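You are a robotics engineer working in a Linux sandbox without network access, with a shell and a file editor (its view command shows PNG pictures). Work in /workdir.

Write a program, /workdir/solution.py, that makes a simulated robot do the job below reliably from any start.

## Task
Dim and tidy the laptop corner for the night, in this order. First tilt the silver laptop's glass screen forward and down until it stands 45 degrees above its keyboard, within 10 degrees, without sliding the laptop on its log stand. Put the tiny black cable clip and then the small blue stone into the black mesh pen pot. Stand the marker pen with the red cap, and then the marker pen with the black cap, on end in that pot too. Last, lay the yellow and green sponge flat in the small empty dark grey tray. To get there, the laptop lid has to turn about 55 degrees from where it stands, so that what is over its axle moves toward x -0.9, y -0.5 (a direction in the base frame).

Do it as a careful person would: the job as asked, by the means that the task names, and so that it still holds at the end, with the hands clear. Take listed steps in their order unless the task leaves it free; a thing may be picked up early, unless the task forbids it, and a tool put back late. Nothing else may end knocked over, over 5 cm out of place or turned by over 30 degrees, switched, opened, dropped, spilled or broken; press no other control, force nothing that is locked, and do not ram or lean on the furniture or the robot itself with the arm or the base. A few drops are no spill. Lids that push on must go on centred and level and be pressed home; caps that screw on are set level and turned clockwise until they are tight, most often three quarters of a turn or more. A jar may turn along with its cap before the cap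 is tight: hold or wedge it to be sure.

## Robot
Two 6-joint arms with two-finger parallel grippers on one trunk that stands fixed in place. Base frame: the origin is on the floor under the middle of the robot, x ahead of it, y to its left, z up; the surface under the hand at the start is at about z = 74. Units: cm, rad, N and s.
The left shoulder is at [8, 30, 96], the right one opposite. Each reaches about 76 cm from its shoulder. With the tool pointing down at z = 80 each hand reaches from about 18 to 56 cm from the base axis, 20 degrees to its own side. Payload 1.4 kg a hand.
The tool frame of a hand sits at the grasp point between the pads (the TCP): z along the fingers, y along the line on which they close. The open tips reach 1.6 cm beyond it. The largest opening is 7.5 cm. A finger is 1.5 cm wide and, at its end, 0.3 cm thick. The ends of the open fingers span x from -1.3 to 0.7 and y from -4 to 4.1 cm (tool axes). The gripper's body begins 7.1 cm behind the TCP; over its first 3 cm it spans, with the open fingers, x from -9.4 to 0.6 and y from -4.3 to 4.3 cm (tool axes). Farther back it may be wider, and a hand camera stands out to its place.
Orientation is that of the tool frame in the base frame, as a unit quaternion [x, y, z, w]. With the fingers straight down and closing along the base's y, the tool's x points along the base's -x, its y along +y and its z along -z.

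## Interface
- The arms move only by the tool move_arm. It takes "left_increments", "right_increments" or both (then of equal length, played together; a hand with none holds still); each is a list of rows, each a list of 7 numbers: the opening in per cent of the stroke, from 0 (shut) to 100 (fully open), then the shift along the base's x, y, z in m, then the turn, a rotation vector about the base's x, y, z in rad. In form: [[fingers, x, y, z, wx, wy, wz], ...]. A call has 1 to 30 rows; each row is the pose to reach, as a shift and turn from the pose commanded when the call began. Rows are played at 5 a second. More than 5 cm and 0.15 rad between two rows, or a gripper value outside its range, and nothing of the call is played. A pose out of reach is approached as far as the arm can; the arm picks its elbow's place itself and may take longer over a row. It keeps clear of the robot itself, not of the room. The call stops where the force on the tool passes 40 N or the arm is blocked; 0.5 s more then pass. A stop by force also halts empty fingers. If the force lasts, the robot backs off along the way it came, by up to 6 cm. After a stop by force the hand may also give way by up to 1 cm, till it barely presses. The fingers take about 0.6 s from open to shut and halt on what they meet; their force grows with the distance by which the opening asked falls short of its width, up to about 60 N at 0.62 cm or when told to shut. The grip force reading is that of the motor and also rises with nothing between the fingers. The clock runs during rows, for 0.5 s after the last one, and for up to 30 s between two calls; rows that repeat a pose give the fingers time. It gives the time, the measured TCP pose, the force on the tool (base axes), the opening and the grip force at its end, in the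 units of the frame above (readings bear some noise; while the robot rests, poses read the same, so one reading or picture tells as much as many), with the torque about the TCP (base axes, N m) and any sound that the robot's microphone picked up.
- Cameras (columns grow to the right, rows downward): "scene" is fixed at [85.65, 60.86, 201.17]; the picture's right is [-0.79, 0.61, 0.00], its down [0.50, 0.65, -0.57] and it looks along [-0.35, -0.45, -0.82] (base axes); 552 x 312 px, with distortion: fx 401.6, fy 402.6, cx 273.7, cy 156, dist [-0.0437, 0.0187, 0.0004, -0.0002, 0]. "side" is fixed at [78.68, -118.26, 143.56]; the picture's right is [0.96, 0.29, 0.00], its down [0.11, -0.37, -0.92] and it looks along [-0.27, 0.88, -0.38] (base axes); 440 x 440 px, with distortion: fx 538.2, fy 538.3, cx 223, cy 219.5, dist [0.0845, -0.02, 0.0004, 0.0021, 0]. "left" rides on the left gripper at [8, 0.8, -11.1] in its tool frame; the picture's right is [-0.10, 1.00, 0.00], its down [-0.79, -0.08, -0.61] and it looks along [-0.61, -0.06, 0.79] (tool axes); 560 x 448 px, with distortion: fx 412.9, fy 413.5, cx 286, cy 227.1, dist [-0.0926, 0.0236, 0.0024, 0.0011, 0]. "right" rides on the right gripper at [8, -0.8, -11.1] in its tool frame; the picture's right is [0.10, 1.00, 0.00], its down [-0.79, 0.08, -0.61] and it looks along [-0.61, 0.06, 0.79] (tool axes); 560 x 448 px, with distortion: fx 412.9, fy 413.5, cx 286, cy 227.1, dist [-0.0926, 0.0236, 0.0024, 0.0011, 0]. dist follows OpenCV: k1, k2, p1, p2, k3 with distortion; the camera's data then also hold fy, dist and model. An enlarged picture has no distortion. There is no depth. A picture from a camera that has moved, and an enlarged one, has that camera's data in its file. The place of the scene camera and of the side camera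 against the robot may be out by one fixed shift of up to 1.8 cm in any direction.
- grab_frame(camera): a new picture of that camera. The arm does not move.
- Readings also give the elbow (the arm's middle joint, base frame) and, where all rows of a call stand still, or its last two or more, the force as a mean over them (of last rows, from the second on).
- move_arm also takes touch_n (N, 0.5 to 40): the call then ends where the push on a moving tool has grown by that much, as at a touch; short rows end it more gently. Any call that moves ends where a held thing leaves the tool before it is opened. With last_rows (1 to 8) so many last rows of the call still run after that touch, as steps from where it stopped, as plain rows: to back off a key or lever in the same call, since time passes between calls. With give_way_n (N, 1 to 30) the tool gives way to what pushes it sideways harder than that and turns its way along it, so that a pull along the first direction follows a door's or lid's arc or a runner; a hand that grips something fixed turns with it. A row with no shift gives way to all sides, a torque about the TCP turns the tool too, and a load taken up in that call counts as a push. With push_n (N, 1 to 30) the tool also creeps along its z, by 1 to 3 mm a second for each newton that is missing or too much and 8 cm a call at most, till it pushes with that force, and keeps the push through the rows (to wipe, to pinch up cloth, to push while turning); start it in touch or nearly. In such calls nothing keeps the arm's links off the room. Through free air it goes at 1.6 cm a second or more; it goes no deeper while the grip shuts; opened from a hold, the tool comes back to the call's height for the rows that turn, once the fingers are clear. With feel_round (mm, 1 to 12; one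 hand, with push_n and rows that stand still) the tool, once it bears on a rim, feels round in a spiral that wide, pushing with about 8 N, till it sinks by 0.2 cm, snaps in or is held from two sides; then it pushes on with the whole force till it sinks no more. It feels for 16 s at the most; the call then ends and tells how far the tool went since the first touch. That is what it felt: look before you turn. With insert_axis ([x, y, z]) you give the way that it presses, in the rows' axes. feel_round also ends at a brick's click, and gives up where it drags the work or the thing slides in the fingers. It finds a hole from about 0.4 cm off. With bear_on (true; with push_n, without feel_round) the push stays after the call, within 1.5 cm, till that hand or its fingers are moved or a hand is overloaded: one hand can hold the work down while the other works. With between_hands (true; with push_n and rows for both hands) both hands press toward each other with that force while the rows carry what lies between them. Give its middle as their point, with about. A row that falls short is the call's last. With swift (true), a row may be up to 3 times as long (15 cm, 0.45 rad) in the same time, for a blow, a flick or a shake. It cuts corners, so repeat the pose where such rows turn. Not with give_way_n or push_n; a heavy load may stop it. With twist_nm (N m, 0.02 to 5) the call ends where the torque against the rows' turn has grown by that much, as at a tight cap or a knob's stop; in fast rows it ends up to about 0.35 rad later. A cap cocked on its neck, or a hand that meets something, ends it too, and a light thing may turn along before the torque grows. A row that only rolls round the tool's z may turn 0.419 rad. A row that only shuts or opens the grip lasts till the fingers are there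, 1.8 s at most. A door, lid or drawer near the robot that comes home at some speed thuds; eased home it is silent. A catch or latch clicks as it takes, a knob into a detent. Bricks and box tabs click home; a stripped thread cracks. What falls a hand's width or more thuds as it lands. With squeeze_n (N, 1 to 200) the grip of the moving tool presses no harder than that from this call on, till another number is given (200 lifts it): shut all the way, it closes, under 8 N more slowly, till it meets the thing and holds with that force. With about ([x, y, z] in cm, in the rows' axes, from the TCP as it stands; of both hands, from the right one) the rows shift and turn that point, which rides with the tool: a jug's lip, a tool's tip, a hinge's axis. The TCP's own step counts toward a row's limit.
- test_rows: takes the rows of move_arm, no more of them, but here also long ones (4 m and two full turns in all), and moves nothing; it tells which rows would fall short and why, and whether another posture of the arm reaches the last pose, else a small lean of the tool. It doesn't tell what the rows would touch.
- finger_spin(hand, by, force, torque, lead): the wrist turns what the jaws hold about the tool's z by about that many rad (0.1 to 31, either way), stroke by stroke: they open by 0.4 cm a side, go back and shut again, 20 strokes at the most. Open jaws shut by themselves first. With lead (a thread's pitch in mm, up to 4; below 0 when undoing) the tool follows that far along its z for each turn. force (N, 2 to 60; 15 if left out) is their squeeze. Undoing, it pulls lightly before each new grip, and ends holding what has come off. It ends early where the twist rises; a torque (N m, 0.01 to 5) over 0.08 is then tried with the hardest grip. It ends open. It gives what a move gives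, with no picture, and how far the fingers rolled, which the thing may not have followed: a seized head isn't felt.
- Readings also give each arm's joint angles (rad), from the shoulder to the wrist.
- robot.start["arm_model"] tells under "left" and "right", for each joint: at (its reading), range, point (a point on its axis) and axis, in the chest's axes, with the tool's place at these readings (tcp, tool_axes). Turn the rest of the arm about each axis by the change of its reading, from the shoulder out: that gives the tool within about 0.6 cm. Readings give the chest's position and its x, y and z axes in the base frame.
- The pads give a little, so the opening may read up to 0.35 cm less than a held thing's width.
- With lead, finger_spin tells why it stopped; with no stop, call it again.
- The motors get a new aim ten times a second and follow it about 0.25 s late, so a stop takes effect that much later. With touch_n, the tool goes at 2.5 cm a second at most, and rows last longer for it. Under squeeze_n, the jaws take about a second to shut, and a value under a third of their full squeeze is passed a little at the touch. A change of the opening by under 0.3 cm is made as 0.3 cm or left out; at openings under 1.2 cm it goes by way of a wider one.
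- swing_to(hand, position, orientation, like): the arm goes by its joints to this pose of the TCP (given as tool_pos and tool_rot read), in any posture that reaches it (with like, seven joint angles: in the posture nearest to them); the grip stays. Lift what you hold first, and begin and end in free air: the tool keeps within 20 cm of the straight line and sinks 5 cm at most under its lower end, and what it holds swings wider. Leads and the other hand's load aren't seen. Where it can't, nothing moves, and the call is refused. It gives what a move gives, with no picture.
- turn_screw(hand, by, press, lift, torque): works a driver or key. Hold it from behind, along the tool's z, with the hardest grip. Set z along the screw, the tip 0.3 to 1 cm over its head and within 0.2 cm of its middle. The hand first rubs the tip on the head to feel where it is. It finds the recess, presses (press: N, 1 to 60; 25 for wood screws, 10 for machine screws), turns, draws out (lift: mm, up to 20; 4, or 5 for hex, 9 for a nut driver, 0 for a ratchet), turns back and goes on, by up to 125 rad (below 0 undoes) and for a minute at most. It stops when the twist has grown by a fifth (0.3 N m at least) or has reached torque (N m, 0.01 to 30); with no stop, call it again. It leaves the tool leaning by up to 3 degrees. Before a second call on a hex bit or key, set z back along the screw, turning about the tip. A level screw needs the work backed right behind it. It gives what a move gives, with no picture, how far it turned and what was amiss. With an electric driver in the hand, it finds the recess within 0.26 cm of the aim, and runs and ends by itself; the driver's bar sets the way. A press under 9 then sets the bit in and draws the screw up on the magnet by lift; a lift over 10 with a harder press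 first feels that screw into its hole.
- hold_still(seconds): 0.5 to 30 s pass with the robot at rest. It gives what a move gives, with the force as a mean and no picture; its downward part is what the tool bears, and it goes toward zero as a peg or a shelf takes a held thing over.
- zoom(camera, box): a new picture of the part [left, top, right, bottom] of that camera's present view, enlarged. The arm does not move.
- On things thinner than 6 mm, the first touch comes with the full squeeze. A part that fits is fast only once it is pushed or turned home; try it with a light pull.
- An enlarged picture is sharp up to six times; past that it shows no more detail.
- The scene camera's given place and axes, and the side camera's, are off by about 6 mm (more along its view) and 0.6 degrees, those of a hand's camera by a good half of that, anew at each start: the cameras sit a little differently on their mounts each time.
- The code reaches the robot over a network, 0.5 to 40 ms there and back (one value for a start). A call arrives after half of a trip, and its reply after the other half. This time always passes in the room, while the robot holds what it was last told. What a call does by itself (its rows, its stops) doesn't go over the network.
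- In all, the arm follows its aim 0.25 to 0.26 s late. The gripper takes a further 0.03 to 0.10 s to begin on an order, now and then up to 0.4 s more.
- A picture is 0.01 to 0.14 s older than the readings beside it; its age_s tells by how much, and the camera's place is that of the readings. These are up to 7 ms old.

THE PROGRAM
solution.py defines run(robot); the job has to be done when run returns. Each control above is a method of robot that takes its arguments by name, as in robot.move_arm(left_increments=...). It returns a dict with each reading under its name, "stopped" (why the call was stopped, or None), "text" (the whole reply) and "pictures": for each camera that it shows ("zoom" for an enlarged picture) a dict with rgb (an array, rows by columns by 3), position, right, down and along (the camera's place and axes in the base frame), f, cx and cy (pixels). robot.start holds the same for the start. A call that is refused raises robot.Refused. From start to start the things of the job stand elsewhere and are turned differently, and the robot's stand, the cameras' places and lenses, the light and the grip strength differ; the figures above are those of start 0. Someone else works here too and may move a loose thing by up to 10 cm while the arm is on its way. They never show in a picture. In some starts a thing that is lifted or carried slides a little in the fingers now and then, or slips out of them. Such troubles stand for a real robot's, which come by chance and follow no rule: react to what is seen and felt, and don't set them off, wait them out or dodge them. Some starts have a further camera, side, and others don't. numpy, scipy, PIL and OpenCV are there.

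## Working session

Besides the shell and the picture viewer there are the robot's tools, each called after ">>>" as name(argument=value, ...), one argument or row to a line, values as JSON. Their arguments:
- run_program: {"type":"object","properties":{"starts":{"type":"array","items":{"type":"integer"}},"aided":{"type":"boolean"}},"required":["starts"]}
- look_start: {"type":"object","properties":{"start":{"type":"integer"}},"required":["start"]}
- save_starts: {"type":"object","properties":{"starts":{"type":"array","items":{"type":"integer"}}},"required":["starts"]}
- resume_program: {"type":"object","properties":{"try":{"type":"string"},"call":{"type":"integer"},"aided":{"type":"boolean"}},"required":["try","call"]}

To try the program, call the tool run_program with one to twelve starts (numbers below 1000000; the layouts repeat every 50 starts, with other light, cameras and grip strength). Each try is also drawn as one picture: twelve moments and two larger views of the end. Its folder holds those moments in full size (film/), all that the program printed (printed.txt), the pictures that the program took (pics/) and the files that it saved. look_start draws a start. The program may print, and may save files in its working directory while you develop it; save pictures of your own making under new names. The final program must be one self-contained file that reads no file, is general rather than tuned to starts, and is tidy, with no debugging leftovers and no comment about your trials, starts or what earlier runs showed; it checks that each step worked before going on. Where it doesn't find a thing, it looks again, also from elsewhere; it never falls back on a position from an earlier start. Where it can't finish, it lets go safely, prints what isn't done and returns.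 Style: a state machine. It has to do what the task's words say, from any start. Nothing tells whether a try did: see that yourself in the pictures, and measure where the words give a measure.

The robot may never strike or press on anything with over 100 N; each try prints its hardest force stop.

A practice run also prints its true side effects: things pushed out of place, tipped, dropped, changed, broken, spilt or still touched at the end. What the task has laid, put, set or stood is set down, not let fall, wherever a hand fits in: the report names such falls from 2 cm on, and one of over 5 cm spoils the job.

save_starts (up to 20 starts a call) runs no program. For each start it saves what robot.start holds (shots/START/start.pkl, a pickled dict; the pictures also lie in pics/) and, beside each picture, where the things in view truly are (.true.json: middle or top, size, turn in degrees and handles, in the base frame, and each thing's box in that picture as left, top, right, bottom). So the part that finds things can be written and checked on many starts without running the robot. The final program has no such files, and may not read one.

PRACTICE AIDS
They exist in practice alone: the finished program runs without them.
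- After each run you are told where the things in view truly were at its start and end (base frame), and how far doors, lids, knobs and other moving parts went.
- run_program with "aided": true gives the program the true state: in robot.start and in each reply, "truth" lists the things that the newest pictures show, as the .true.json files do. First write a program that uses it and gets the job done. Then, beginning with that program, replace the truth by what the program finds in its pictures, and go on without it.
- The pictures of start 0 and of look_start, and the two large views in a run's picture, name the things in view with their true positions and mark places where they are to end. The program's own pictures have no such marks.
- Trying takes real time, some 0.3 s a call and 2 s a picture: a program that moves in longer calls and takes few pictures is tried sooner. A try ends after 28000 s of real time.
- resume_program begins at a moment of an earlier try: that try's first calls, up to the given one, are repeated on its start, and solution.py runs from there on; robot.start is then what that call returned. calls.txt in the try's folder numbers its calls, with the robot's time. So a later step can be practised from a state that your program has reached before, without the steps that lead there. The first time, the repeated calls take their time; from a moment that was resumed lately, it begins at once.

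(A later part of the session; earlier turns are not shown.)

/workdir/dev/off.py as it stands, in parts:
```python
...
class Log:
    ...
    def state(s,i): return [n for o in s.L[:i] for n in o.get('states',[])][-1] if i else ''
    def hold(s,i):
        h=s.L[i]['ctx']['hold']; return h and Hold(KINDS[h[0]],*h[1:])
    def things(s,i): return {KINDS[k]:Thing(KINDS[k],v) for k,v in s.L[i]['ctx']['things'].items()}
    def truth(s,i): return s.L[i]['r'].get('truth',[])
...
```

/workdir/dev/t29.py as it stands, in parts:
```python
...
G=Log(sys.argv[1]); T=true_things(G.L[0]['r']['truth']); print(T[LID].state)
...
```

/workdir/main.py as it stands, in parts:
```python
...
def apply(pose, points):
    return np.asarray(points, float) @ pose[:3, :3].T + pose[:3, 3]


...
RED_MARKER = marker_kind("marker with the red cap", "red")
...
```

```bash
cd /workdir/dev && cat > t122.py <<'E'
from off import *
run,a,b=sys.argv[1],int(sys.argv[2]),int(sys.argv[3]); G=Log(run)
for i in range(a,b+1):
    o=G.L[i]; T=[t for t in G.truth(i) if 'centre' in t]; P=[t for t in T if t['name']=='pen pot']
    if not P: print(i,o['name']); continue
    p=np.array(P[0]['centre'])*[1,1,0]; r=o['r']
    M=[t for t in T if t['name']=='marker pen' and t['centre'][2]>78]
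    print(i,G.state(i)[:6],o['name'][:4],'tool',np.array(r.get('right_tool_pos',p))-p,'w',r.get('right_width'),'F',r.get('right_ft_force'),'pot',p[:2],P[0]['tilt'],*[(np.array(t['centre'])-p,t['tilt'],t['foot_top_z'][0]) for t in M],(r.get('stopped') or '')[:30])
E
python3 t122.py 044_start68 94 108 | sed 's/array//g'; echo; python3 t122.py 050_start214 127 141 | sed 's/array//g'; grep -h "short\|held" ../runs/044_start68/trace.txt ../runs/050_start214/trace.txt | cut -c1-260
```

```text
94 offer move tool [-1.32 -2.04 99.15] w 1.61 F [-0.1, 0.1, 2.2] pot [57.3 -6.9] 0 (([ -0.3,  -2.4, 103. ]), 100, 96.2) 
95 offer move tool [-1.32 -2.06 99.04] w 1.61 F [0.1, -0.5, 1.5] pot [57.3 -6.9] 0 (([ -0.4,  -2.4, 102.9]), 100, 96.0) 
96 offer grab tool [0. 0. 0.] w None F None pot [57.3 -6.9] 0 (([ -0.4,  -2.4, 102.9]), 100, 96.0) 
97 stand move tool [-1.72 -2.08 97.6 ] w 1.61 F [0.3, 0.5, 1.6] pot [57.3 -6.9] 0 (([ -0.9,  -2.5, 101.5]), 101, 94.7) 
98 stand move tool [-1.76 -2.01 96.46] w 1.61 F [1.0, -0.9, 1.6] pot [57.3 -6.9] 0 (([ -0.8,  -2.7, 100.3]), 101, 93.5) 
99 stand move tool [-1.75 -2.2  94.5 ] w 1.61 F [-0.8, 0.7, 0.8] pot [57.3 -6.9] 0 (([-0.9, -2.7, 98.3]), 101, 91.5) 
100 stand move tool [-1.97 -0.65 92.64] w 1.61 F [1.0, -0.8, 1.6] pot [57.3 -6.9] 0 (([-1. , -1.4, 96.5]), 101, 89.7) 
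101 stand move tool [-2.43  0.05 89.72] w 1.61 F [1.6, -0.9, 1.8] pot [57.3 -6.9] 0 (([-1.5, -0.6, 93.6]), 101, 86.8) 
102 stand move tool [-2.35  0.16 87.47] w 1.61 F [-2.6, -1.7, 1.3] pot [57.3 -6.9] 0 (([-1.3, -0.5, 91.3]), 101, 84.5) 
103 stand move tool [-2.15  0.1  86.55] w 1.61 F [-0.4, -0.4, 2.4] pot [57.3 -6.9] 0 (([-1.3, -0.4, 90.4]), 101, 83.6) 
104 stand move tool [-0.49  1.29 87.44] w 1.61 F [-4.6, -3.4, 1.0] pot [57.3 -6.9] 0 (([ 0.7,  1.8, 91.2]), 84, 84.4) 
105 stand move tool [-0.52  1.91 87.08] w 1.61 F [-2.5, -1.3, 0.9] pot [57.3 -6.9] 0 (([ 0.8,  2.4, 90.8]), 84, 84.0) 
106 stand move tool [-0.63  2.13 86.58] w 1.61 F [0.4, -0.7, 1.8] pot [57.3 -6.9] 0 (([ 0.7,  2.6, 90.3]), 84, 83.5) 
107 stand move tool [-0.52  2.19 86.65] w 5.98 F [-0.1, 0.3, 1.1] pot [57.3 -6.9] 0 (([ 0.2,  1.5, 81.1]), 90, 74.4) 
108 stand move tool [ 0.08  2.76 92.43] w 5.98 F [0.9, -0.8, -2.2] pot [57.3 -6.9] 0 (([ 0.2,  1.5, 81.1]), 90, 74.4) 

127 offer move tool [ -3.03   1.09 100.72] w 1.69 F [0.7, 0.6, 3.2] pot [ 59.2 -13.7] 0 (([-1. ,  1.7, 99.9]), 95, 93.0) 
128 offer move tool [ -3.05   1.05 100.64] w 1.69 F [-0.4, 0.7, 1.7] pot [ 59.2 -13.7] 0 (([-1. ,  1.7, 99.8]), 95, 92.9) 
129 offer grab tool [0. 0. 0.] w None F None pot [ 59.2 -13.7] 0 (([-1. ,  1.7, 99.8]), 95, 92.9) 
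130 stand move tool [-2.64  1.69 98.76] w 1.69 F [-4.3, -2.2, -1.6] pot [ 59.2 -13.7] 0 (([-0.7,  1.8, 97.7]), 74, 91.2) 
131 stand move tool [-2.43  1.6  97.67] w 1.69 F [-0.8, 0.0, 0.9] pot [ 59.2 -13.7] 0 (([-0.5,  1.9, 96.6]), 74, 90.1) 
132 stand move tool [-2.19  1.55 96.03] w 1.69 F [0.8, -0.5, 2.2] pot [ 59.2 -13.7] 0 (([-0.3,  1.8, 95. ]), 74, 88.5) 
133 stand move tool [-1.59  0.35 93.67] w 1.69 F [-1.1, 0.5, 1.8] pot [ 59.2 -13.7] 0 (([ 0.3,  0.7, 92.7]), 74, 86.2) 
134 stand move tool [-1.09 -0.49 90.88] w 1.69 F [-0.4, 0.6, 1.9] pot [ 59.2 -13.7] 0 (([ 0.8, -0.1, 89.9]), 75, 83.4) 
135 stand move tool [-1.31 -0.24 89.04] w 1.69 F [0.1, -0.2, 0.8] pot [ 59.2 -13.7] 0 (([ 0.6, -0.1, 88.1]), 74, 81.6) 
136 stand move tool [-1.13 -0.41 87.55] w 1.69 F [-1.3, 0.5, 1.3] pot [ 59.1 -13.8] 0 (([ 0.8,  0. , 86.6]), 74, 80.1) 
137 stand move tool [-0.46 -1.35 88.54] w 1.69 F [-4.2, -1.9, -0.1] pot [ 59.1 -13.8] 0 (([ 1.5, -1. , 87.5]), 61, 81.1) 
138 stand move tool [-0.3  -1.85 88.08] w 1.69 F [-4.1, 0.7, 1.0] pot [ 59.1 -13.9] 0 (([ 1.6, -1.5, 87.1]), 60, 80.7) 
139 stand move tool [ 0.17 -2.05 88.01] w 1.69 F [-1.8, -0.2, 1.2] pot [ 59.1 -13.9] 0 (([ 2.1, -1.6, 87. ]), 61, 80.6) 
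140 stand move tool [ 0.17 -2.02 88.01] w 6.03 F [-2.9, -0.7, 1.1] pot [ 59.1 -13.9] 0 (([ 0. ,  0.7, 80.5]), 63, 74.0) 
141 stand move tool [ 0.42 -2.74 93.74] w 6.03 F [0.6, 1.3, -1.7] pot [ 59.1 -13.9] 0 (([ 0. ,  0.7, 80.5]), 63, 74.0) 
pot 0.86 [-0.21  0.    0.  ] held 0.59 [ 0.36 -0.05 -0.16  0.02 -0.04]
[96 t274] stand short -0.05 spot [-0.72  2.7   0.4 ] lean [1.07 1.03 9.4 ] score 6.8
pot 0.92 [ 0.   -0.05  0.  ] held 0.84 [-0.19 -0.05 -0.06  0.    0.01]
[141 t400] stand short -0.0 spot [ 1.4  -2.42  0.4 ] lean [ 0.24 -0.41  9.4 ] score 2.6
pot 0.98 [0.06 0.05 0.  ] held 0.47 [-0.6  -0.19 -0.19 -0.01 -0.47]
[129 t396] stand short -0.14 spot [ 1.4  -2.42  0.4 ] lean [ 0.56 -0.97  9.4 ] score 5.7
pot 0.87 [-0.05  0.11  0.  ] held 0.73 [ 0.1   0.2  -0.16 -0.    0.05]
[163 t503] stand short 0.15 spot [-2.7  -0.72  0.4 ] lean [-0.05 -0.01  9.4 ] score 4.1
```

```bash
cd /workdir/dev && cat > t123.py <<'E'
from off import *
from scipy.spatial.transform import Rotation as Ro
run,a,b=sys.argv[1],int(sys.argv[2]),int(sys.argv[3]); G=Log(run); last=None
for i in range(a,b+1):
    o=G.L[i]; r=o['r']
    if 'right_tool_pos' in r: last=r
    if last is None: continue
    p=np.array(last['right_tool_pos']); Rm=Ro.from_quat(last['right_tool_rot']).as_matrix()
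    M=[t for t in G.truth(i) if t['name']=='marker pen' and 'centre' in t and np.linalg.norm(np.array(t['centre'])-p)<16]
    h=G.hold(i) if 'ctx' in o else None
    print(i,G.state(i)[:6],o['name'][:4],'tool',p,'w',last['right_width'],*[f"true {np.array(t['centre'])} yaw {t['yaw']} in tool {Rm.T@(np.array(t['centre'])-p)}" for t in M],'believed',h and (apply(h.pose,(0,0,.88)),h.foot),{k.name[-8:]:v.state[[0,1,3]] for k,v in G.things(i).items() if k is RED_MARKER} if 'ctx' in o else '')
E
python3 t123.py 044_start68 74 96 | sed 's/array//g'| cut -c1-260; echo; python3 t123.py 050_start214 100 129 | sed 's/array//g' | cut -c1-260; cut -c1-200 ../runs/050_start214/trace.txt | head -20
```

```text
74 put_in move tool [57.37 -6.9  83.62] w 3.39 believed None 
75 put_in move tool [57.33 -6.92 87.88] w 3.39 believed None 
76 put_in move tool [57.4  -6.91 88.1 ] w 0.0 believed None 
77 check_ move tool [51.1  -9.73 91.85] w 7.49 believed None 
78 check_ grab tool [51.1  -9.73 91.85] w 7.49 believed None {' red cap': ([ 32.  , -28.44,   6.04])}
79 check_ move tool [44.21 -6.11 95.02] w 7.49 believed None 
80 check_ grab tool [44.21 -6.11 95.02] w 7.49 believed None {' red cap': ([ 32.  , -28.44,   6.04])}
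81 approa move tool [ 32.37 -28.94  84.11] w 4.76 true [ 32.  -28.9  74.9] yaw -13.0 in tool [-3.36 -0.09  8.58] believed None 
82 approa grab tool [ 32.37 -28.94  84.11] w 4.76 true [ 32.  -28.9  74.9] yaw -13.0 in tool [-3.36 -0.09  8.58] believed None {' red cap': ([ 32.  , -28.44,   6.04])}
83 approa move tool [ 37.24 -30.    81.81] w 4.76 true [ 32.  -28.9  74.9] yaw -13.0 in tool [ 2.16 -0.41  8.46] true [ 43.6 -17.5  74.9] yaw 61.0 in tool [-5.35 13.68  5.36] believed None 
84 approa grab tool [ 37.24 -30.    81.81] w 4.76 true [ 32.  -28.9  74.9] yaw -13.0 in tool [ 2.16 -0.41  8.46] true [ 43.6 -17.5  74.9] yaw 61.0 in tool [-5.35 13.68  5.36] believed None {' red cap': ([ 31.98, -28.44,   6.05])}
85 grasp move tool [ 36.5  -30.02  79.55] w 4.76 true [ 41.3 -29.7  74.9] yaw -12.0 in tool [-6.05  1.59  2.36] true [ 43.6 -17.5  74.9] yaw 61.0 in tool [-5.1  13.96  2.81] believed None 
86 grasp move tool [ 36.68 -30.13  78.21] w 4.76 true [ 41.3 -29.7  74.9] yaw -12.0 in tool [-5.3   1.66  1.27] true [ 43.6 -17.5  74.9] yaw 61.0 in tool [-4.31 14.03  1.75] believed None 
87 grasp move tool [ 36.86 -30.05  75.82] w 4.76 true [ 41.3 -29.7  74.9] yaw -12.0 in tool [-4.19  1.57 -0.82] true [ 43.6 -17.5  74.9] yaw 61.0 in tool [-3.13 13.92 -0.26] believed None 
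88 grasp move tool [ 36.82 -30.02  75.77] w 1.61 true [ 41.1 -31.2  74.8] yaw -14.0 in tool [-4.45  0.07 -0.9 ] true [ 43.6 -17.5  74.9] yaw 61.0 in tool [-3.1  13.92 -0.33] believed None 
89 grasp move tool [ 36.86 -30.21  81.77] w 1.61 true [ 41.1 -31.3  80.8] yaw -14.0 in tool [-4.4   0.11 -0.86] true [ 43.6 -17.5  74.9] yaw 61.0 in tool [-5.52 14.03  5.17] believed None 
90 aim move tool [ 55.25 -18.08  89.86] w 1.61 true [ 58.4 -16.9  92.4] yaw 25.0 in tool [-4.14 -0.13 -0.76] believed None 
91 aim grab tool [ 55.25 -18.08  89.86] w 1.61 true [ 58.4 -16.9  92.4] yaw 25.0 in tool [-4.14 -0.13 -0.76] believed (([ 4.51, -0.  ,  3.08]), -1) {}
92 aim move tool [40.69 -1.66 92.54] w 1.61 true [44.  -0.6 94.9] yaw 25.0 in tool [-4.15 -0.28 -0.6 ] believed None 
93 aim grab tool [40.69 -1.66 92.54] w 1.61 true [44.  -0.6 94.9] yaw 25.0 in tool [-4.15 -0.28 -0.6 ] believed (([ 4.51, -0.  ,  3.08]), -1) {}
94 offer move tool [55.98 -8.94 99.15] w 1.61 true [ 57.   -9.3 103. ] yaw -88.0 in tool [-3.96  0.03 -0.56] believed None 
95 offer move tool [55.98 -8.96 99.04] w 1.61 true [ 56.9  -9.3 102.9] yaw -88.0 in tool [-3.93  0.1  -0.64] believed None 
96 offer grab tool [55.98 -8.96 99.04] w 1.61 true [ 56.9  -9.3 102.9] yaw -88.0 in tool [-3.93  0.1  -0.64] believed (([ 4.51, -0.  ,  3.08]), -1) {}

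100 aim move tool [ 55.8  -24.45  90.66] w 2.83 believed None 
101 aim grab tool [ 55.8  -24.45  90.66] w 2.83 believed (([0.01, 0.  , 1.09]), 0) {' red cap': ([ 41.8 , -32.45,   3.98])}
102 put_in move tool [ 58.86 -13.05  90.  ] w 2.83 believed None 
103 put_in grab tool [ 58.86 -13.05  90.  ] w 2.83 believed (([0.01, 0.  , 1.09]), 0) {' red cap': ([ 41.8 , -32.45,   3.98])}
104 put_in move tool [ 58.69 -13.28  88.16] w 2.83 true [ 51.  -10.   74.9] yaw -90.0 in tool [14.23  4.32  4.96] believed None 
105 put_in move tool [ 58.59 -13.13  86.81] w 2.83 true [ 51.  -10.   74.9] yaw -90.0 in tool [13.2   4.31  4.04] believed None 
106 put_in move tool [ 58.86 -13.24  84.44] w 2.83 true [ 51.  -10.   74.9] yaw -90.0 in tool [11.69  4.64  2.25] believed None 
107 put_in move tool [ 58.95 -13.17  84.48] w 3.54 true [ 51.  -10.   74.9] yaw -90.0 in tool [11.8   4.61  2.13] believed None 
108 put_in move tool [ 58.87 -13.33  89.18] w 3.54 believed None 
109 put_in move tool [ 58.86 -13.32  89.31] w 0.0 believed None 
110 check_ move tool [ 52.29 -15.67  92.06] w 7.49 believed None 
111 check_ grab tool [ 52.29 -15.67  92.06] w 7.49 believed None {' red cap': ([ 41.8 , -32.45,   3.98])}
112 check_ move tool [51.39 -7.06 90.72] w 7.49 believed None 
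113 check_ grab tool [51.39 -7.06 90.72] w 7.49 believed None {' red cap': ([ 41.8 , -32.45,   3.98])}
114 approa move tool [ 40.37 -34.83  94.55] w 4.76 believed None 
115 approa grab tool [ 40.37 -34.83  94.55] w 4.76 believed None {' red cap': ([ 41.8 , -32.45,   3.98])}
116 approa move tool [ 44.58 -28.97  81.46] w 4.76 true [ 41.8 -32.7  74.9] yaw -132.0 in tool [ 4.21 -0.45  6.84] believed None 
117 approa grab tool [ 44.58 -28.97  81.46] w 4.76 true [ 41.8 -32.7  74.9] yaw -132.0 in tool [ 4.21 -0.45  6.84] believed None {' red cap': ([ 41.8 , -32.44,   3.98])}
118 grasp move tool [ 44.75 -28.93  79.67] w 4.76 true [ 46.3 -28.4  74.9] yaw -132.0 in tool [-1.78 -0.51  4.69] believed None 
119 grasp move tool [ 44.68 -28.81  77.73] w 4.76 true [ 46.3 -28.4  74.9] yaw -132.0 in tool [-1.62 -0.72  2.76] believed None 
120 grasp move tool [ 44.79 -28.78  75.41] w 4.76 true [ 46.3 -28.4  74.9] yaw -132.0 in tool [-1.38 -0.76  0.45] believed None 
121 grasp move tool [ 44.64 -28.72  75.39] w 1.69 true [ 45.8 -27.9  74.8] yaw -133.0 in tool [-1.44 -0.2   0.5 ] believed None 
122 grasp move tool [ 44.5  -28.94  81.4 ] w 1.69 true [ 45.6 -27.9  80.6] yaw -132.0 in tool [-1.56  0.01  0.7 ] believed None 
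123 aim move tool [ 55.99 -24.74  90.6 ] w 1.69 true [ 57.6 -24.1  89.4] yaw -162.0 in tool [-0.88  0.19  1.91] believed None 
124 aim grab tool [ 55.99 -24.74  90.6 ] w 1.69 true [ 57.6 -24.1  89.4] yaw -162.0 in tool [-0.88  0.19  1.91] believed (([4.83, 0.  , 1.46]), 1) {}
125 aim move tool [50.42 -5.7  91.34] w 1.69 true [52.2 -6.2 90.2] yaw -162.0 in tool [-1.16 -0.97  1.56] believed None 
126 aim grab tool [50.42 -5.7  91.34] w 1.69 true [52.2 -6.2 90.2] yaw -162.0 in tool [-1.16 -0.97  1.56] believed (([4.83, 0.  , 1.46]), 1) {}
127 offer move tool [ 56.17 -12.61 100.72] w 1.69 true [ 58.2 -12.   99.9] yaw -81.0 in tool [0.78 0.08 2.13] believed None 
128 offer move tool [ 56.15 -12.65 100.64] w 1.69 true [ 58.2 -12.   99.8] yaw -81.0 in tool [0.8  0.12 2.16] believed None 
129 offer grab tool [ 56.15 -12.65 100.64] w 1.69 true [ 58.2 -12.   99.8] yaw -81.0 in tool [0.8  0.12 2.16] believed (([4.83, 0.  , 1.46]), 1) {}
[0 t0] survey [17 t28] find_lid [26 t73] tilt_lid [32 t73] check_lid The screen stands at 47 degrees.
Done: tilt the laptop's screen to 45 degrees.
[34 t120] approach [38 t132] grasp [43 t144] aim [45 t149] put_in [53 t167] check_pot lying [ 1. -1.] [-1.75  0.5 ] [-0.73  1.16] [57 t176] search [85 t266] check_pot lying [ 1.25 -0.5 ] [-1.25  0.25]
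[89 t283] approach [94 t300] grasp [99 t312] aim [101 t321] put_in [109 t340] check_pot lying [0.75 0.75] [-2.    0.75] [2.09 1.6 ] Done: put the blue stone into the pot.
[113 t350] approach [117 t369] grasp [122 t381] aim lying [1.   0.75] [-2.   0.5] [2.87 1.34] [126 t388] offer align 0.98 [-0.27 -1.17  0.  ]
pot 0.98 [0.06 0.05 0.  ] held 0.47 [-0.6  -0.19 -0.19 -0.01 -0.47]
[129 t396] stand short -0.14 spot [ 1.4  -2.42  0.4 ] lean [ 0.56 -0.97  9.4 ] score 5.7
ends [ 0.89 -1.04  0.5   1.62 -2.44 13.85]
[142 t433] check_pot lying [1.25 1.  ] [-1.25  2.  ] [1.45 1.44] standing red 0.63 [-1.13 -2.52  0.75  1.21  3.32 11.71]
Done: stand the marker with the red cap in the pot.
[146 t450] approach [150 t468] grasp [155 t481] aim lying [1.25 1.25] [-1.25  2.  ] [1.53 1.67] standing red 0.84 [-0.64 -2.31  0.75  1.12  3.56 11.8 ]
[160 t497] offer align 0.87 [ 0.59 -2.46 -1.2 ]
pot 0.87 [-0.05  0.11  0.  ] held 0.73 [ 0.1   0.2  -0.16 -0.    0.05]
[163 t503] stand short 0.15 spot [-2.7  -0.72  0.4 ] lean [-0.05 -0.01  9.4 ] score 4.1
ends [-2.14 -0.56  0.54 -2.22 -0.62 13.98]
[176 t540] check_pot lying [1.75 1.  ] [-1.25  2.  ] [0.59 1.03] standing red 0.31 [-0.15 -2.02  0.76  1.28  3.59 11.99]
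standing bla 0.62 [-2.99 -0.31  0.8  -2.72 -0.58 13.43]
Done: stand the marker with the black cap in the pot.
[180 t558] approach [180 t558] search [184 t572] approach [188 t586] grasp [193 t597] aim [195 t600] lay [201 t614] release laid 0.97 [-0.33  0.02  0.43  1.58 -0.02] [206 t622] check_tray laid 0.85 [-
Done: lay the sponge in the tray.
```

```bash
cd /workdir && sed -n '/^def refine/,/^def search_standing/p' src/p3_vision.py | head -120; grep -n "def edge_match" -A22 src/p3_vision.py; cat runs/04[4-9]_*/trace.txt runs/05*/trace.txt runs/06*/trace.txt 2>/dev/null | grep -o "held [0-9.]*" | awk '{printf "%.2f\n",int($2*20)/20}' | sort -n | uniq -c | tr '\n' ';'; grep -l "find_held" dev/t*.py
```

```text
def refine(thing, views, reaches, leeway):
    """Moves a thing, within a leeway round where it is, till its outline fits these pictures."""
    start = thing.state.copy()
    for reach in reaches:
        outlines = [view.outline(thing, reach) for view in views]
        for _ in range(3):
            matrix, pull = np.diag(leeway ** -2.0), (thing.state - start) / leeway ** 2
            for view, outline in zip(views, outlines):
                errors, rows, _ = view.misfit(outline, thing)
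                weighted = rows.T * weights(errors, max(reach / 3, 1))
                matrix, pull = matrix + weighted @ rows, pull + weighted @ errors
            thing.state -= np.linalg.solve(matrix, pull)
    return thing


def edge_match(thing, views):
    """From 0 to 1, how well these pictures bear out a thing's edges."""
    count = len(thing.kind.parts)
    support, tried, shown = np.zeros(count), np.zeros(count), 0.0
    for view in views:
        outline = view.outline(thing, 4)
        scale = view.arm.lens[0, 0] / np.linalg.norm(thing.state[:3] - view.camera[:3, 3])
        near = np.exp(-(view.misfit(outline, thing)[0] / max(0.15 * scale, 2.2)) ** 4)
        support += np.bincount(outline.parts, near, count)
        tried += outline.tried
        shown += outline.shown
    say = np.minimum(tried, 8) * [part.say for part in thing.kind.parts]
    return (support / np.maximum(tried, 1)) @ say / max(say.sum(), 1) * min(1.0, shown + 0.45)


def match(thing, views):
    """From 0 to 1, how well these pictures bear out a thing's edges and colour."""
    colours = np.concatenate([view.colours(thing) for view in views])
    quality = edge_match(thing, views) * (min(1.0, colours.mean() / 0.6) if len(colours) >= 8 else 0.65)
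    if thing.kind in (CLIP, STONE) and thing.cue is None:
        quality *= 1 - np.clip(2.5 * np.concatenate([view.spill(thing) for view in views] + [[0.0]]).mean() - 0.1, 0, 1)
    return quality


def fit_rim(pot, views, span, lift=0.0):
    """Moves the pot, by up to `span` sideways and `lift` up or down, to where these pictures show its
    rim best, and tells from 0 to 1 how well they show it there."""
    for step in (0.16, 0.05):
        level, upright = (step * np.arange(-round(limit / step), round(limit / step) + 1) for limit in (span, lift))
        offsets = np.array(list(product(level, level, upright)))
        bands, shown = np.sum([view.rim_bands(pot.state[:3], offsets) for view in views], axis=0)
        quality = bands / (0.8 * shown + 2)
        pot.state[:3] += offsets[quality.argmax()]
        span, lift = 0.2, min(lift, 0.15)
    return quality.max()


def fit(thing, views, leeway):
    """Moves a thing to where these pictures show it, near where it is, and tells how well they show it."""
    if thing.kind is POT:
        return fit_rim(thing, views, 1.8, min(2 * leeway[2], 0.8))
    return match(refine(thing, views, (12, 7, 4), leeway), views)


def from_above(views, colour, height):
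    """For each view, a colour laid on a level plane in the cells of the desk's map, and where it shows."""
    cells = np.dstack([MAP_X, MAP_Y, np.full(MAP_X.shape, height)])
    pixels = [view.project(cells) for view in views]
    return (np.array([sample(view.map(colour), at) for view, at in zip(views, pixels)]),
            np.array([1 - sample(view.hidden, at, outside=1) for view, at in zip(views, pixels)]))


def evidence(views, colour, height):
    """For each cell of the map, from -1 to 1, whether the views agree that it has this colour."""
    values, shown = from_above(views, colour, height)
    return ((2 * values - 1) * shown).sum(axis=0) / np.maximum(shown.sum(axis=0), 1)


@lru_cache(maxsize=None)
def footprint(kind, yaw):
    """The spectrum of a filter that gives 1 where a thing lies on the map with bare desk round it."""
    middle = np.array(MAP_X.shape[::-1]) // 2
    kernel = np.zeros(MAP_X.shape, np.float32)
    for part, weight in zip(kind.parts, (0.7, 0.3) if kind in MARKERS else (1.0,)):
        inside = np.zeros(kernel.shape, np.uint8)
        corners = hull(apply(turn(z=yaw), part.points)[:, :2] / CELL + middle)
        cv2.fillConvexPoly(inside, (corners * 16).astype(np.int32), 1, shift=4)
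        distance = cv2.distanceTransform(1 - inside, cv2.DIST_L2, 3) * CELL
        around = (distance > 0.5) & (distance < 1.3)
        kernel += weight * (inside / inside.sum() - around / around.sum()) / 2
    return fft.rfft2(fft.ifftshift(kernel)).conj()


def search(kind, views, most=5):
    """The places on the desk where these pictures may show a thing, as (match, Thing), the best first.
    The sponge, told by its green pad, may also lie propped on the tray or at the desk's edge."""
    body = kind.parts[0]
    levels = (0.5, 4.5, 8.5) if kind is POT else (body.points[:, 2].mean(),)
    seen = fft.rfft2(np.min([evidence(views, body.colour, DESK + level) for level in levels], axis=0))
    yaws = np.arange(kind.yaws) * kind.period / kind.yaws
    scores = np.array([fft.irfft2(seen * footprint(kind, yaw)) for yaw in yaws])
    best, finds = scores.max(axis=0), []
    for _ in range(most):
        cell = np.unravel_index(best.argmax(), best.shape)
        if best[cell] < 0.3:
            break
        best[np.hypot(MAP_X - MAP_X[cell], MAP_Y - MAP_Y[cell]) < 0.6 * kind.size[1] + 1] = 0
        yaw = yaws[scores[:, cell[0], cell[1]].argmax()]
        seeds = [Thing(kind, (MAP_X[cell], MAP_Y[cell], DESK, yaw + extra, 0))
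                 for extra in np.arange(0, kind.period - 0.1, np.pi / 2 if kind is CLIP else np.pi)]
        useful = sorted(views, key=lambda view: -view.sees(seeds[0]))[:5]
        leeway = np.array([1.0, 1.0, 0.6 if len(views) == 1 else 0.1, 0.4, 1e-3])
        options = [(fit(seed, useful, leeway), seed) for seed in seeds]
        if kind is SPONGE and len(views) > 1 and options[0][0] < 0.7 and evidence(views, "green", DESK + 3)[cell] > 0:
            propped = [Thing(kind, (MAP_X[cell], MAP_Y[cell], DESK + 0.8, yaw + extra, pitch), "not sponge")
                       for extra, pitch in product((0, -0.4, 0.4), (0, -0.25, 0.25))]
            options += [(fit(seed, useful, np.array([1, 1, 1, 0.3, 0.2])) - 0.1, seed) for seed in propped]
        finds.append(max(options, key=lambda option: option[0]))
    return sorted(finds, key=lambda find: -find[0])


def search_lid(view):
    """The lid whose lit screen fits this picture best, and how well. The camera is turned to agree with it."""
    lit = ((view.map("glow") > 0.5) & (view.hidden == 0)).astype(np.uint8)
    border = cv2.dilate(view.hidden, round_brush(3))
392:def edge_match(thing, views):
393-    """From 0 to 1, how well these pictures bear out a thing's edges."""
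394-    count = len(thing.kind.parts)
395-    support, tried, shown = np.zeros(count), np.zeros(count), 0.0
396-    for view in views:
397-        outline = view.outline(thing, 4)
398-        scale = view.arm.lens[0, 0] / np.linalg.norm(thing.state[:3] - view.camera[:3, 3])
399-        near = np.exp(-(view.misfit(outline, thing)[0] / max(0.15 * scale, 2.2)) ** 4)
400-        support += np.bincount(outline.parts, near, count)
401-        tried += outline.tried
402-        shown += outline.shown
403-    say = np.minimum(tried, 8) * [part.say for part in thing.kind.parts]
404-    return (support / np.maximum(tried, 1)) @ say / max(say.sum(), 1) * min(1.0, shown + 0.45)
405-
406-
407-def match(thing, views):
408-    """From 0 to 1, how well these pictures bear out a thing's edges and colour."""
409-    colours = np.concatenate([view.colours(thing) for view in views])
410-    quality = edge_match(thing, views) * (min(1.0, colours.mean() / 0.6) if len(colours) >= 8 else 0.65)
411-    if thing.kind in (CLIP, STONE) and thing.cue is None:
412-        quality *= 1 - np.clip(2.5 * np.concatenate([view.spill(thing) for view in views] + [[0.0]]).mean() - 0.1, 0, 1)
413-    return quality
414-
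     11 0.00;      1 0.45;      1 0.55;      1 0.65;     11 0.70;     33 0.75;     46 0.80;     48 0.85;     18 0.90;      1 0.95;dev/t33.py
```

```bash
cd /workdir && sed -n '/^class View/,/^def /p' src/p3_vision.py | head -190; grep -n "MARKER" src/p3_vision.py | head -20
```

```text
class View:
    """A picture of a hand's camera, with its colours taken relative to the desk's."""

    def __init__(self, arm, picture, load=()):
        self.arm, self.joints, self.width, self.load = arm, arm.joints, arm.width, load
        self.play = np.zeros(6)
        self.outlines = {}
        self.maps = {}
        self.reset()
        rgb = cv2.undistort(picture["rgb"], arm.lens, np.array(picture.get("dist", np.zeros(5)), float))
        self.rgb = cv2.GaussianBlur(rgb, (0, 0), 1.0)
        self.desk_colour = arm.desk_colour = self.find_desk_colour()

    def reset(self):
        """Takes the camera's place and the hidden pixels from the arm's present calibration."""
        values = np.r_[self.arm.errors, self.play]
        self.camera, self.motion = self.locate(values), derivative(self.locate, values)
        self.hidden = hand_mask(self.arm, self.width, self.load)

    def locate(self, values):
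        errors, play = values[:ARM_ERRORS], values[ARM_ERRORS:]
        return self.arm.tool(self.joints, play, errors) @ self.arm.camera_mount(errors)

    def hide(self, points):
        self.hidden = np.maximum(self.hidden, silhouette(self.arm, self.camera, [points], 5))

    def project(self, points):
        return project(self.arm.lens, self.camera, points)

    def rays(self, pixels):
        return np.c_[pixels, np.ones(len(pixels))] @ np.linalg.inv(self.arm.lens).T @ self.camera[:3, :3].T

    def find_desk_colour(self):
        rows, columns = 4 * np.array(np.nonzero(self.hidden[::4, ::4] == 0))
        rays = self.rays(np.c_[columns, rows])
        spots = self.camera[:3, 3] + rays * (DESK - self.camera[2, 3]) / np.minimum(rays[:, 2:], -0.01)
        on_desk = (spots[:, 0] > 18) & (spots[:, 0] < 64) & (np.abs(spots[:, 1] + 25) < 32)
        if on_desk.sum() < 1500:
            return self.arm.desk_colour
        colours = self.rgb[rows[on_desk], columns[on_desk]].astype(float)
        brightness = colours[:, 2]
        return np.median(colours[brightness >= 0.8 * np.percentile(brightness, 80)], axis=0) + 1

    def map(self, name):
        """For each pixel, from 0 to 1, how well it has the named colour or quality."""
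        if name not in self.maps:
            red, green, blue = cv2.split((self.rgb / self.desk_colour + 0.02).astype(np.float32))
            neutral = ramp(green / blue, 1.45, 1.25) * ramp(red / green, 1.6, 1.35)
            recipes = {
                "light": lambda: (red + green + blue) / 3,
                "red light": lambda: red,
                "blue light": lambda: blue,
                "exposed": lambda: self.rgb / np.float32(max(np.percentile(self.rgb.min(axis=2), 98.5), 90)),
                "gloom": lambda: ramp(self.map("exposed")[..., 2], .6, 0),
                "glow": lambda: ramp(self.map("exposed").min(axis=2), .68, .88),
                "tone": lambda: np.log(self.rgb.astype(np.float32) + 12),
                "slope": lambda: slope(np.log(red + green + blue + 0.1)),
                "red": lambda: ramp(red / green, 1.4, 1.9) * ramp(green / blue, 1.6, 1.3) * ramp(red, .2, .35),
                "green": lambda: ramp(green / red, 1.1, 1.35) * ramp(green / blue, 0.95, 1.1),
                "not green": lambda: 1 - self.map("green"),
                "yellow": lambda: ramp(green / blue, 1.25, 1.45) * ramp(red / green, 1.55, 1.35) * ramp(blue, .6, .45),
                "sponge": lambda: np.maximum(self.map("green"), self.map("yellow")),
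                "not sponge": lambda: 1 - self.map("sponge"),
                "white": lambda: ramp(blue, .4, .6),
                "blueness": lambda: np.log(cv2.blur(blue, (5, 5)) / cv2.blur(red, (5, 5))),
                "blue tint": lambda: ramp(cv2.blur(blue, (5, 5)) / cv2.blur(green, (5, 5)), 1.0, 1.3),
                "darkness": lambda: -0.5 * np.log(self.map("light")),
                "grey": lambda: ramp(np.maximum(red, green), .68, .5) * neutral,
                "black": lambda: ramp(np.maximum(red, green), .55, .35) * neutral,
                "mesh": lambda: ramp(cv2.blur(green, (7, 7)), .8, .6),
                "blue": lambda: ramp(green, .65, .45) * ramp(blue / red, 1.0, 1.25),
                "desk": lambda: ramp(blue, .42, .58) * ramp(blue, 1.5, 1.3) * ramp(red / blue, 1.6, 1.35),
            }
            self.maps[name] = recipes[name]()
        return self.maps[name]

    def outline(self, thing, reach):
        """Looks for an edge within `reach` pixels of each of many points round a thing."""
        pose, parts = thing.pose, thing.kind.parts
        projected = [self.project(apply(pose, part.points)) for part in parts]
        hulls = [hull(pixels) for pixels in projected]
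        depths = [np.linalg.norm(apply(pose, part.points.mean(axis=0)) - self.camera[:3, 3]) for part in parts]
        pieces, tried, total = [], np.zeros(len(parts)), 0
        for index, part in enumerate(parts):
            points, normals = along_hull(part.points, projected[index])
            pixels = self.project(apply(pose, points))
            covers = [cover for other, cover, depth in zip(parts, hulls, depths)
                      if other is not part and (other.colour == part.colour or depth < depths[index])]
            bare = np.array([all(cv2.pointPolygonTest(cover, pixel, True) < 1.5 for cover in covers)
                             for pixel in pixels.tolist()])
            offsets, found, in_view = self.edges(thing.cue or part.cue, pixels, normals, reach)
            found, in_view = found & bare, in_view & bare
            pieces.append((points[found], normals[found], (pixels + offsets[:, None] * normals)[found],
                           np.full(found.sum(), index)))
            tried[index], total = in_view.sum(), total + bare.sum()
        return Outline(*map(np.concatenate, zip(*pieces)), tried, tried.sum() / max(total, 1))

    def edges(self, cue, pixels, normals, reach):
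        """Along each normal: where the cue rises most, whether that is an edge, whether in view."""
        across = np.arange(-reach - 3, reach + 3.1, 0.5)
        along = np.arange(-2, 3)[:, None] * (normals[:, ::-1] * [1, -1])[:, None, None]
        grid = pixels[:, None, None] + across[:, None, None] * normals[:, None, None] + along
        profile = sample(self.map(cue), grid).mean(axis=2)
        hidden = sample(self.hidden, grid, outside=1).max(axis=2) > 0
        middle, each = len(across) // 2, np.arange(len(pixels))
        shown = ~hidden[:, middle - 6:middle + 7].any(axis=1)
        inner, outer, across = profile[:, :-8], profile[:, 8:], across[4:-4]
        if cue == "tone":
            rise = np.linalg.norm(outer - inner, axis=2)
        else:
            rise = (outer - inner) * (inner < 0.55) / (profile.max(axis=1, keepdims=True) + 0.1)
        rise = rise * ~(hidden[:, :-8] | hidden[:, 8:])
        best = np.argmax(rise * (1 - 0.5 * (across / (reach + 1)) ** 2), axis=1)
        inside = np.clip(best, 1, len(across) - 2)
        before, peak, after = (rise[each, inside + k] for k in (-1, 0, 1))
        fraction = np.clip(0.5 * (before - after) / np.minimum(before - 2 * peak + after, -1e-6), -1, 1)
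        return across[inside] + 0.5 * fraction, (peak > 0.12) & (best == inside) & shown, shown

    def misfit(self, outline, thing):
        """How many pixels each point lies off its edge, and how that grows with the thing's state
        and as the camera shifts and turns."""
        points = apply(thing.pose, outline.points)
        local = apply(invert(self.camera), points)
        scaled = outline.normals * self.arm.lens.diagonal()[:2]
        rate = np.c_[scaled, -(scaled * local[:, :2]).sum(axis=1) / local[:, 2]] / local[:, 2:]
        rate = rate @ self.camera[:3, :3].T
        errors = ((self.project(points) - outline.pixels) * outline.normals).sum(axis=1)
        return (errors, np.c_[rate, np.cross(points - thing.state[:3], rate)] @ thing.motion,
                -np.c_[rate, np.cross(points - self.camera[:3, 3], rate)])

    def rim_bands(self, place, offsets):
        """For a pot at each offset from a place: how many short arcs of its rim show as a plain band
        between two edges, and how many are in view."""
        rings = place + np.array([ring(radius, 120, z) for radius in (POT_RADIUS, POT_RADIUS - POT_WALL)
                                  for z in (POT_RIM, POT_HEIGHT)])
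        pixels = self.project(rings)
        normals = np.gradient(pixels.mean(axis=0), axis=0)[:, ::-1] * [1, -1]
        normals /= np.linalg.norm(normals, axis=1, keepdims=True) + 1e-6
        order = (pixels * normals).sum(axis=2).argsort(axis=0)
        at = self.project(rings[order[[0, -1]], np.arange(120)] + offsets[:, None, None])
        arcs = (len(offsets), 2, -1, 5)
        shown = (sample(self.hidden, at, outside=1) == 0).reshape(arcs).all(axis=(1, 3))
        rise = (sample(self.map("slope"), at) * normals).sum(axis=3).reshape(arcs).mean(axis=3)
        band = sample(self.map("light"), at.mean(axis=1)).reshape(len(offsets), -1, 5)
        plain = ramp(band.max(axis=2), 0.8, 0.5) * ramp(band.std(axis=2), 0.08, 0.03)
        return (np.tanh(np.abs(rise) / 0.04).prod(axis=1) * plain * shown).sum(axis=1), shown.sum(axis=1)

    def colours(self, thing):
        """How well points inside a thing's plainest part, where they are in view, have its colour."""
        part = thing.kind.parts[0]
        pixels = self.project(apply(thing.pose, part.points))
        inner = pixels.mean(axis=0) + np.array([.2, .45, .7])[:, None, None] * (pixels - pixels.mean(axis=0))
        return sample(self.map(part.colour), inner)[sample(self.hidden, inner, outside=1) == 0]

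    def spill(self, thing):
        """How well points just outside a thing, where they are in view, have its colour."""
        points = apply(thing.pose, thing.kind.points)
        edge, normals = along_hull(points, self.project(points))
        scale = self.arm.lens[0, 0] / np.linalg.norm(thing.state[:3] - self.camera[:3, 3])
        around = self.project(edge) + 0.7 * scale * normals
        return sample(self.map(thing.kind.parts[0].colour), around)[sample(self.hidden, around, outside=1) == 0]

    def clear(self, points):
        """Which of these points lie in the clear part of the picture."""
        return sample(self.hidden, self.project(points), outside=1) == 0

    def sees(self, thing):
        return self.clear(apply(thing.pose, thing.kind.points)).mean()


def weights(errors, scale):
26:MARKER_AXIS, MARKER_END, MARKER_RADIUS = 0.9, 6.72, 0.95
34:BARREL = rod(-6.03, 1.92, 0.84, MARKER_AXIS)
39:    parts = (Part(rod(1.95, 6.66, MARKER_RADIUS, MARKER_AXIS), colour, "blue light"),
40:             Part(rod(-MARKER_END, -6.03, 0.8, MARKER_AXIS), colour, "blue light", say=0.3),
50:RED_MARKER = marker_kind("marker with the red cap", "red")
51:BLACK_MARKER = marker_kind("marker with the black cap", "black")
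52:MARKERS = (RED_MARKER, BLACK_MARKER)
63:DESK_KINDS = (POT, SPONGE, TRAY, RED_MARKER, BLACK_MARKER, STONE, CLIP)
455:    for part, weight in zip(kind.parts, (0.7, 0.3) if kind in MARKERS else (1.0,)):
578:        sunk = np.maximum(DESK + MARKER_AXIS - lines[..., 2].min(axis=1), 0)
590:    marker = Thing(kind, np.r_[apply(thing_pose(state), (0, 0, -MARKER_AXIS)), state[3:]], "tone")
620:    along = np.linspace(0.4, 2 * MARKER_END - 0.4, len(before))
625:        quality = marker_likeness(kind, views, pot.state[:3] + points, foot_end * (MARKER_END - along))
```

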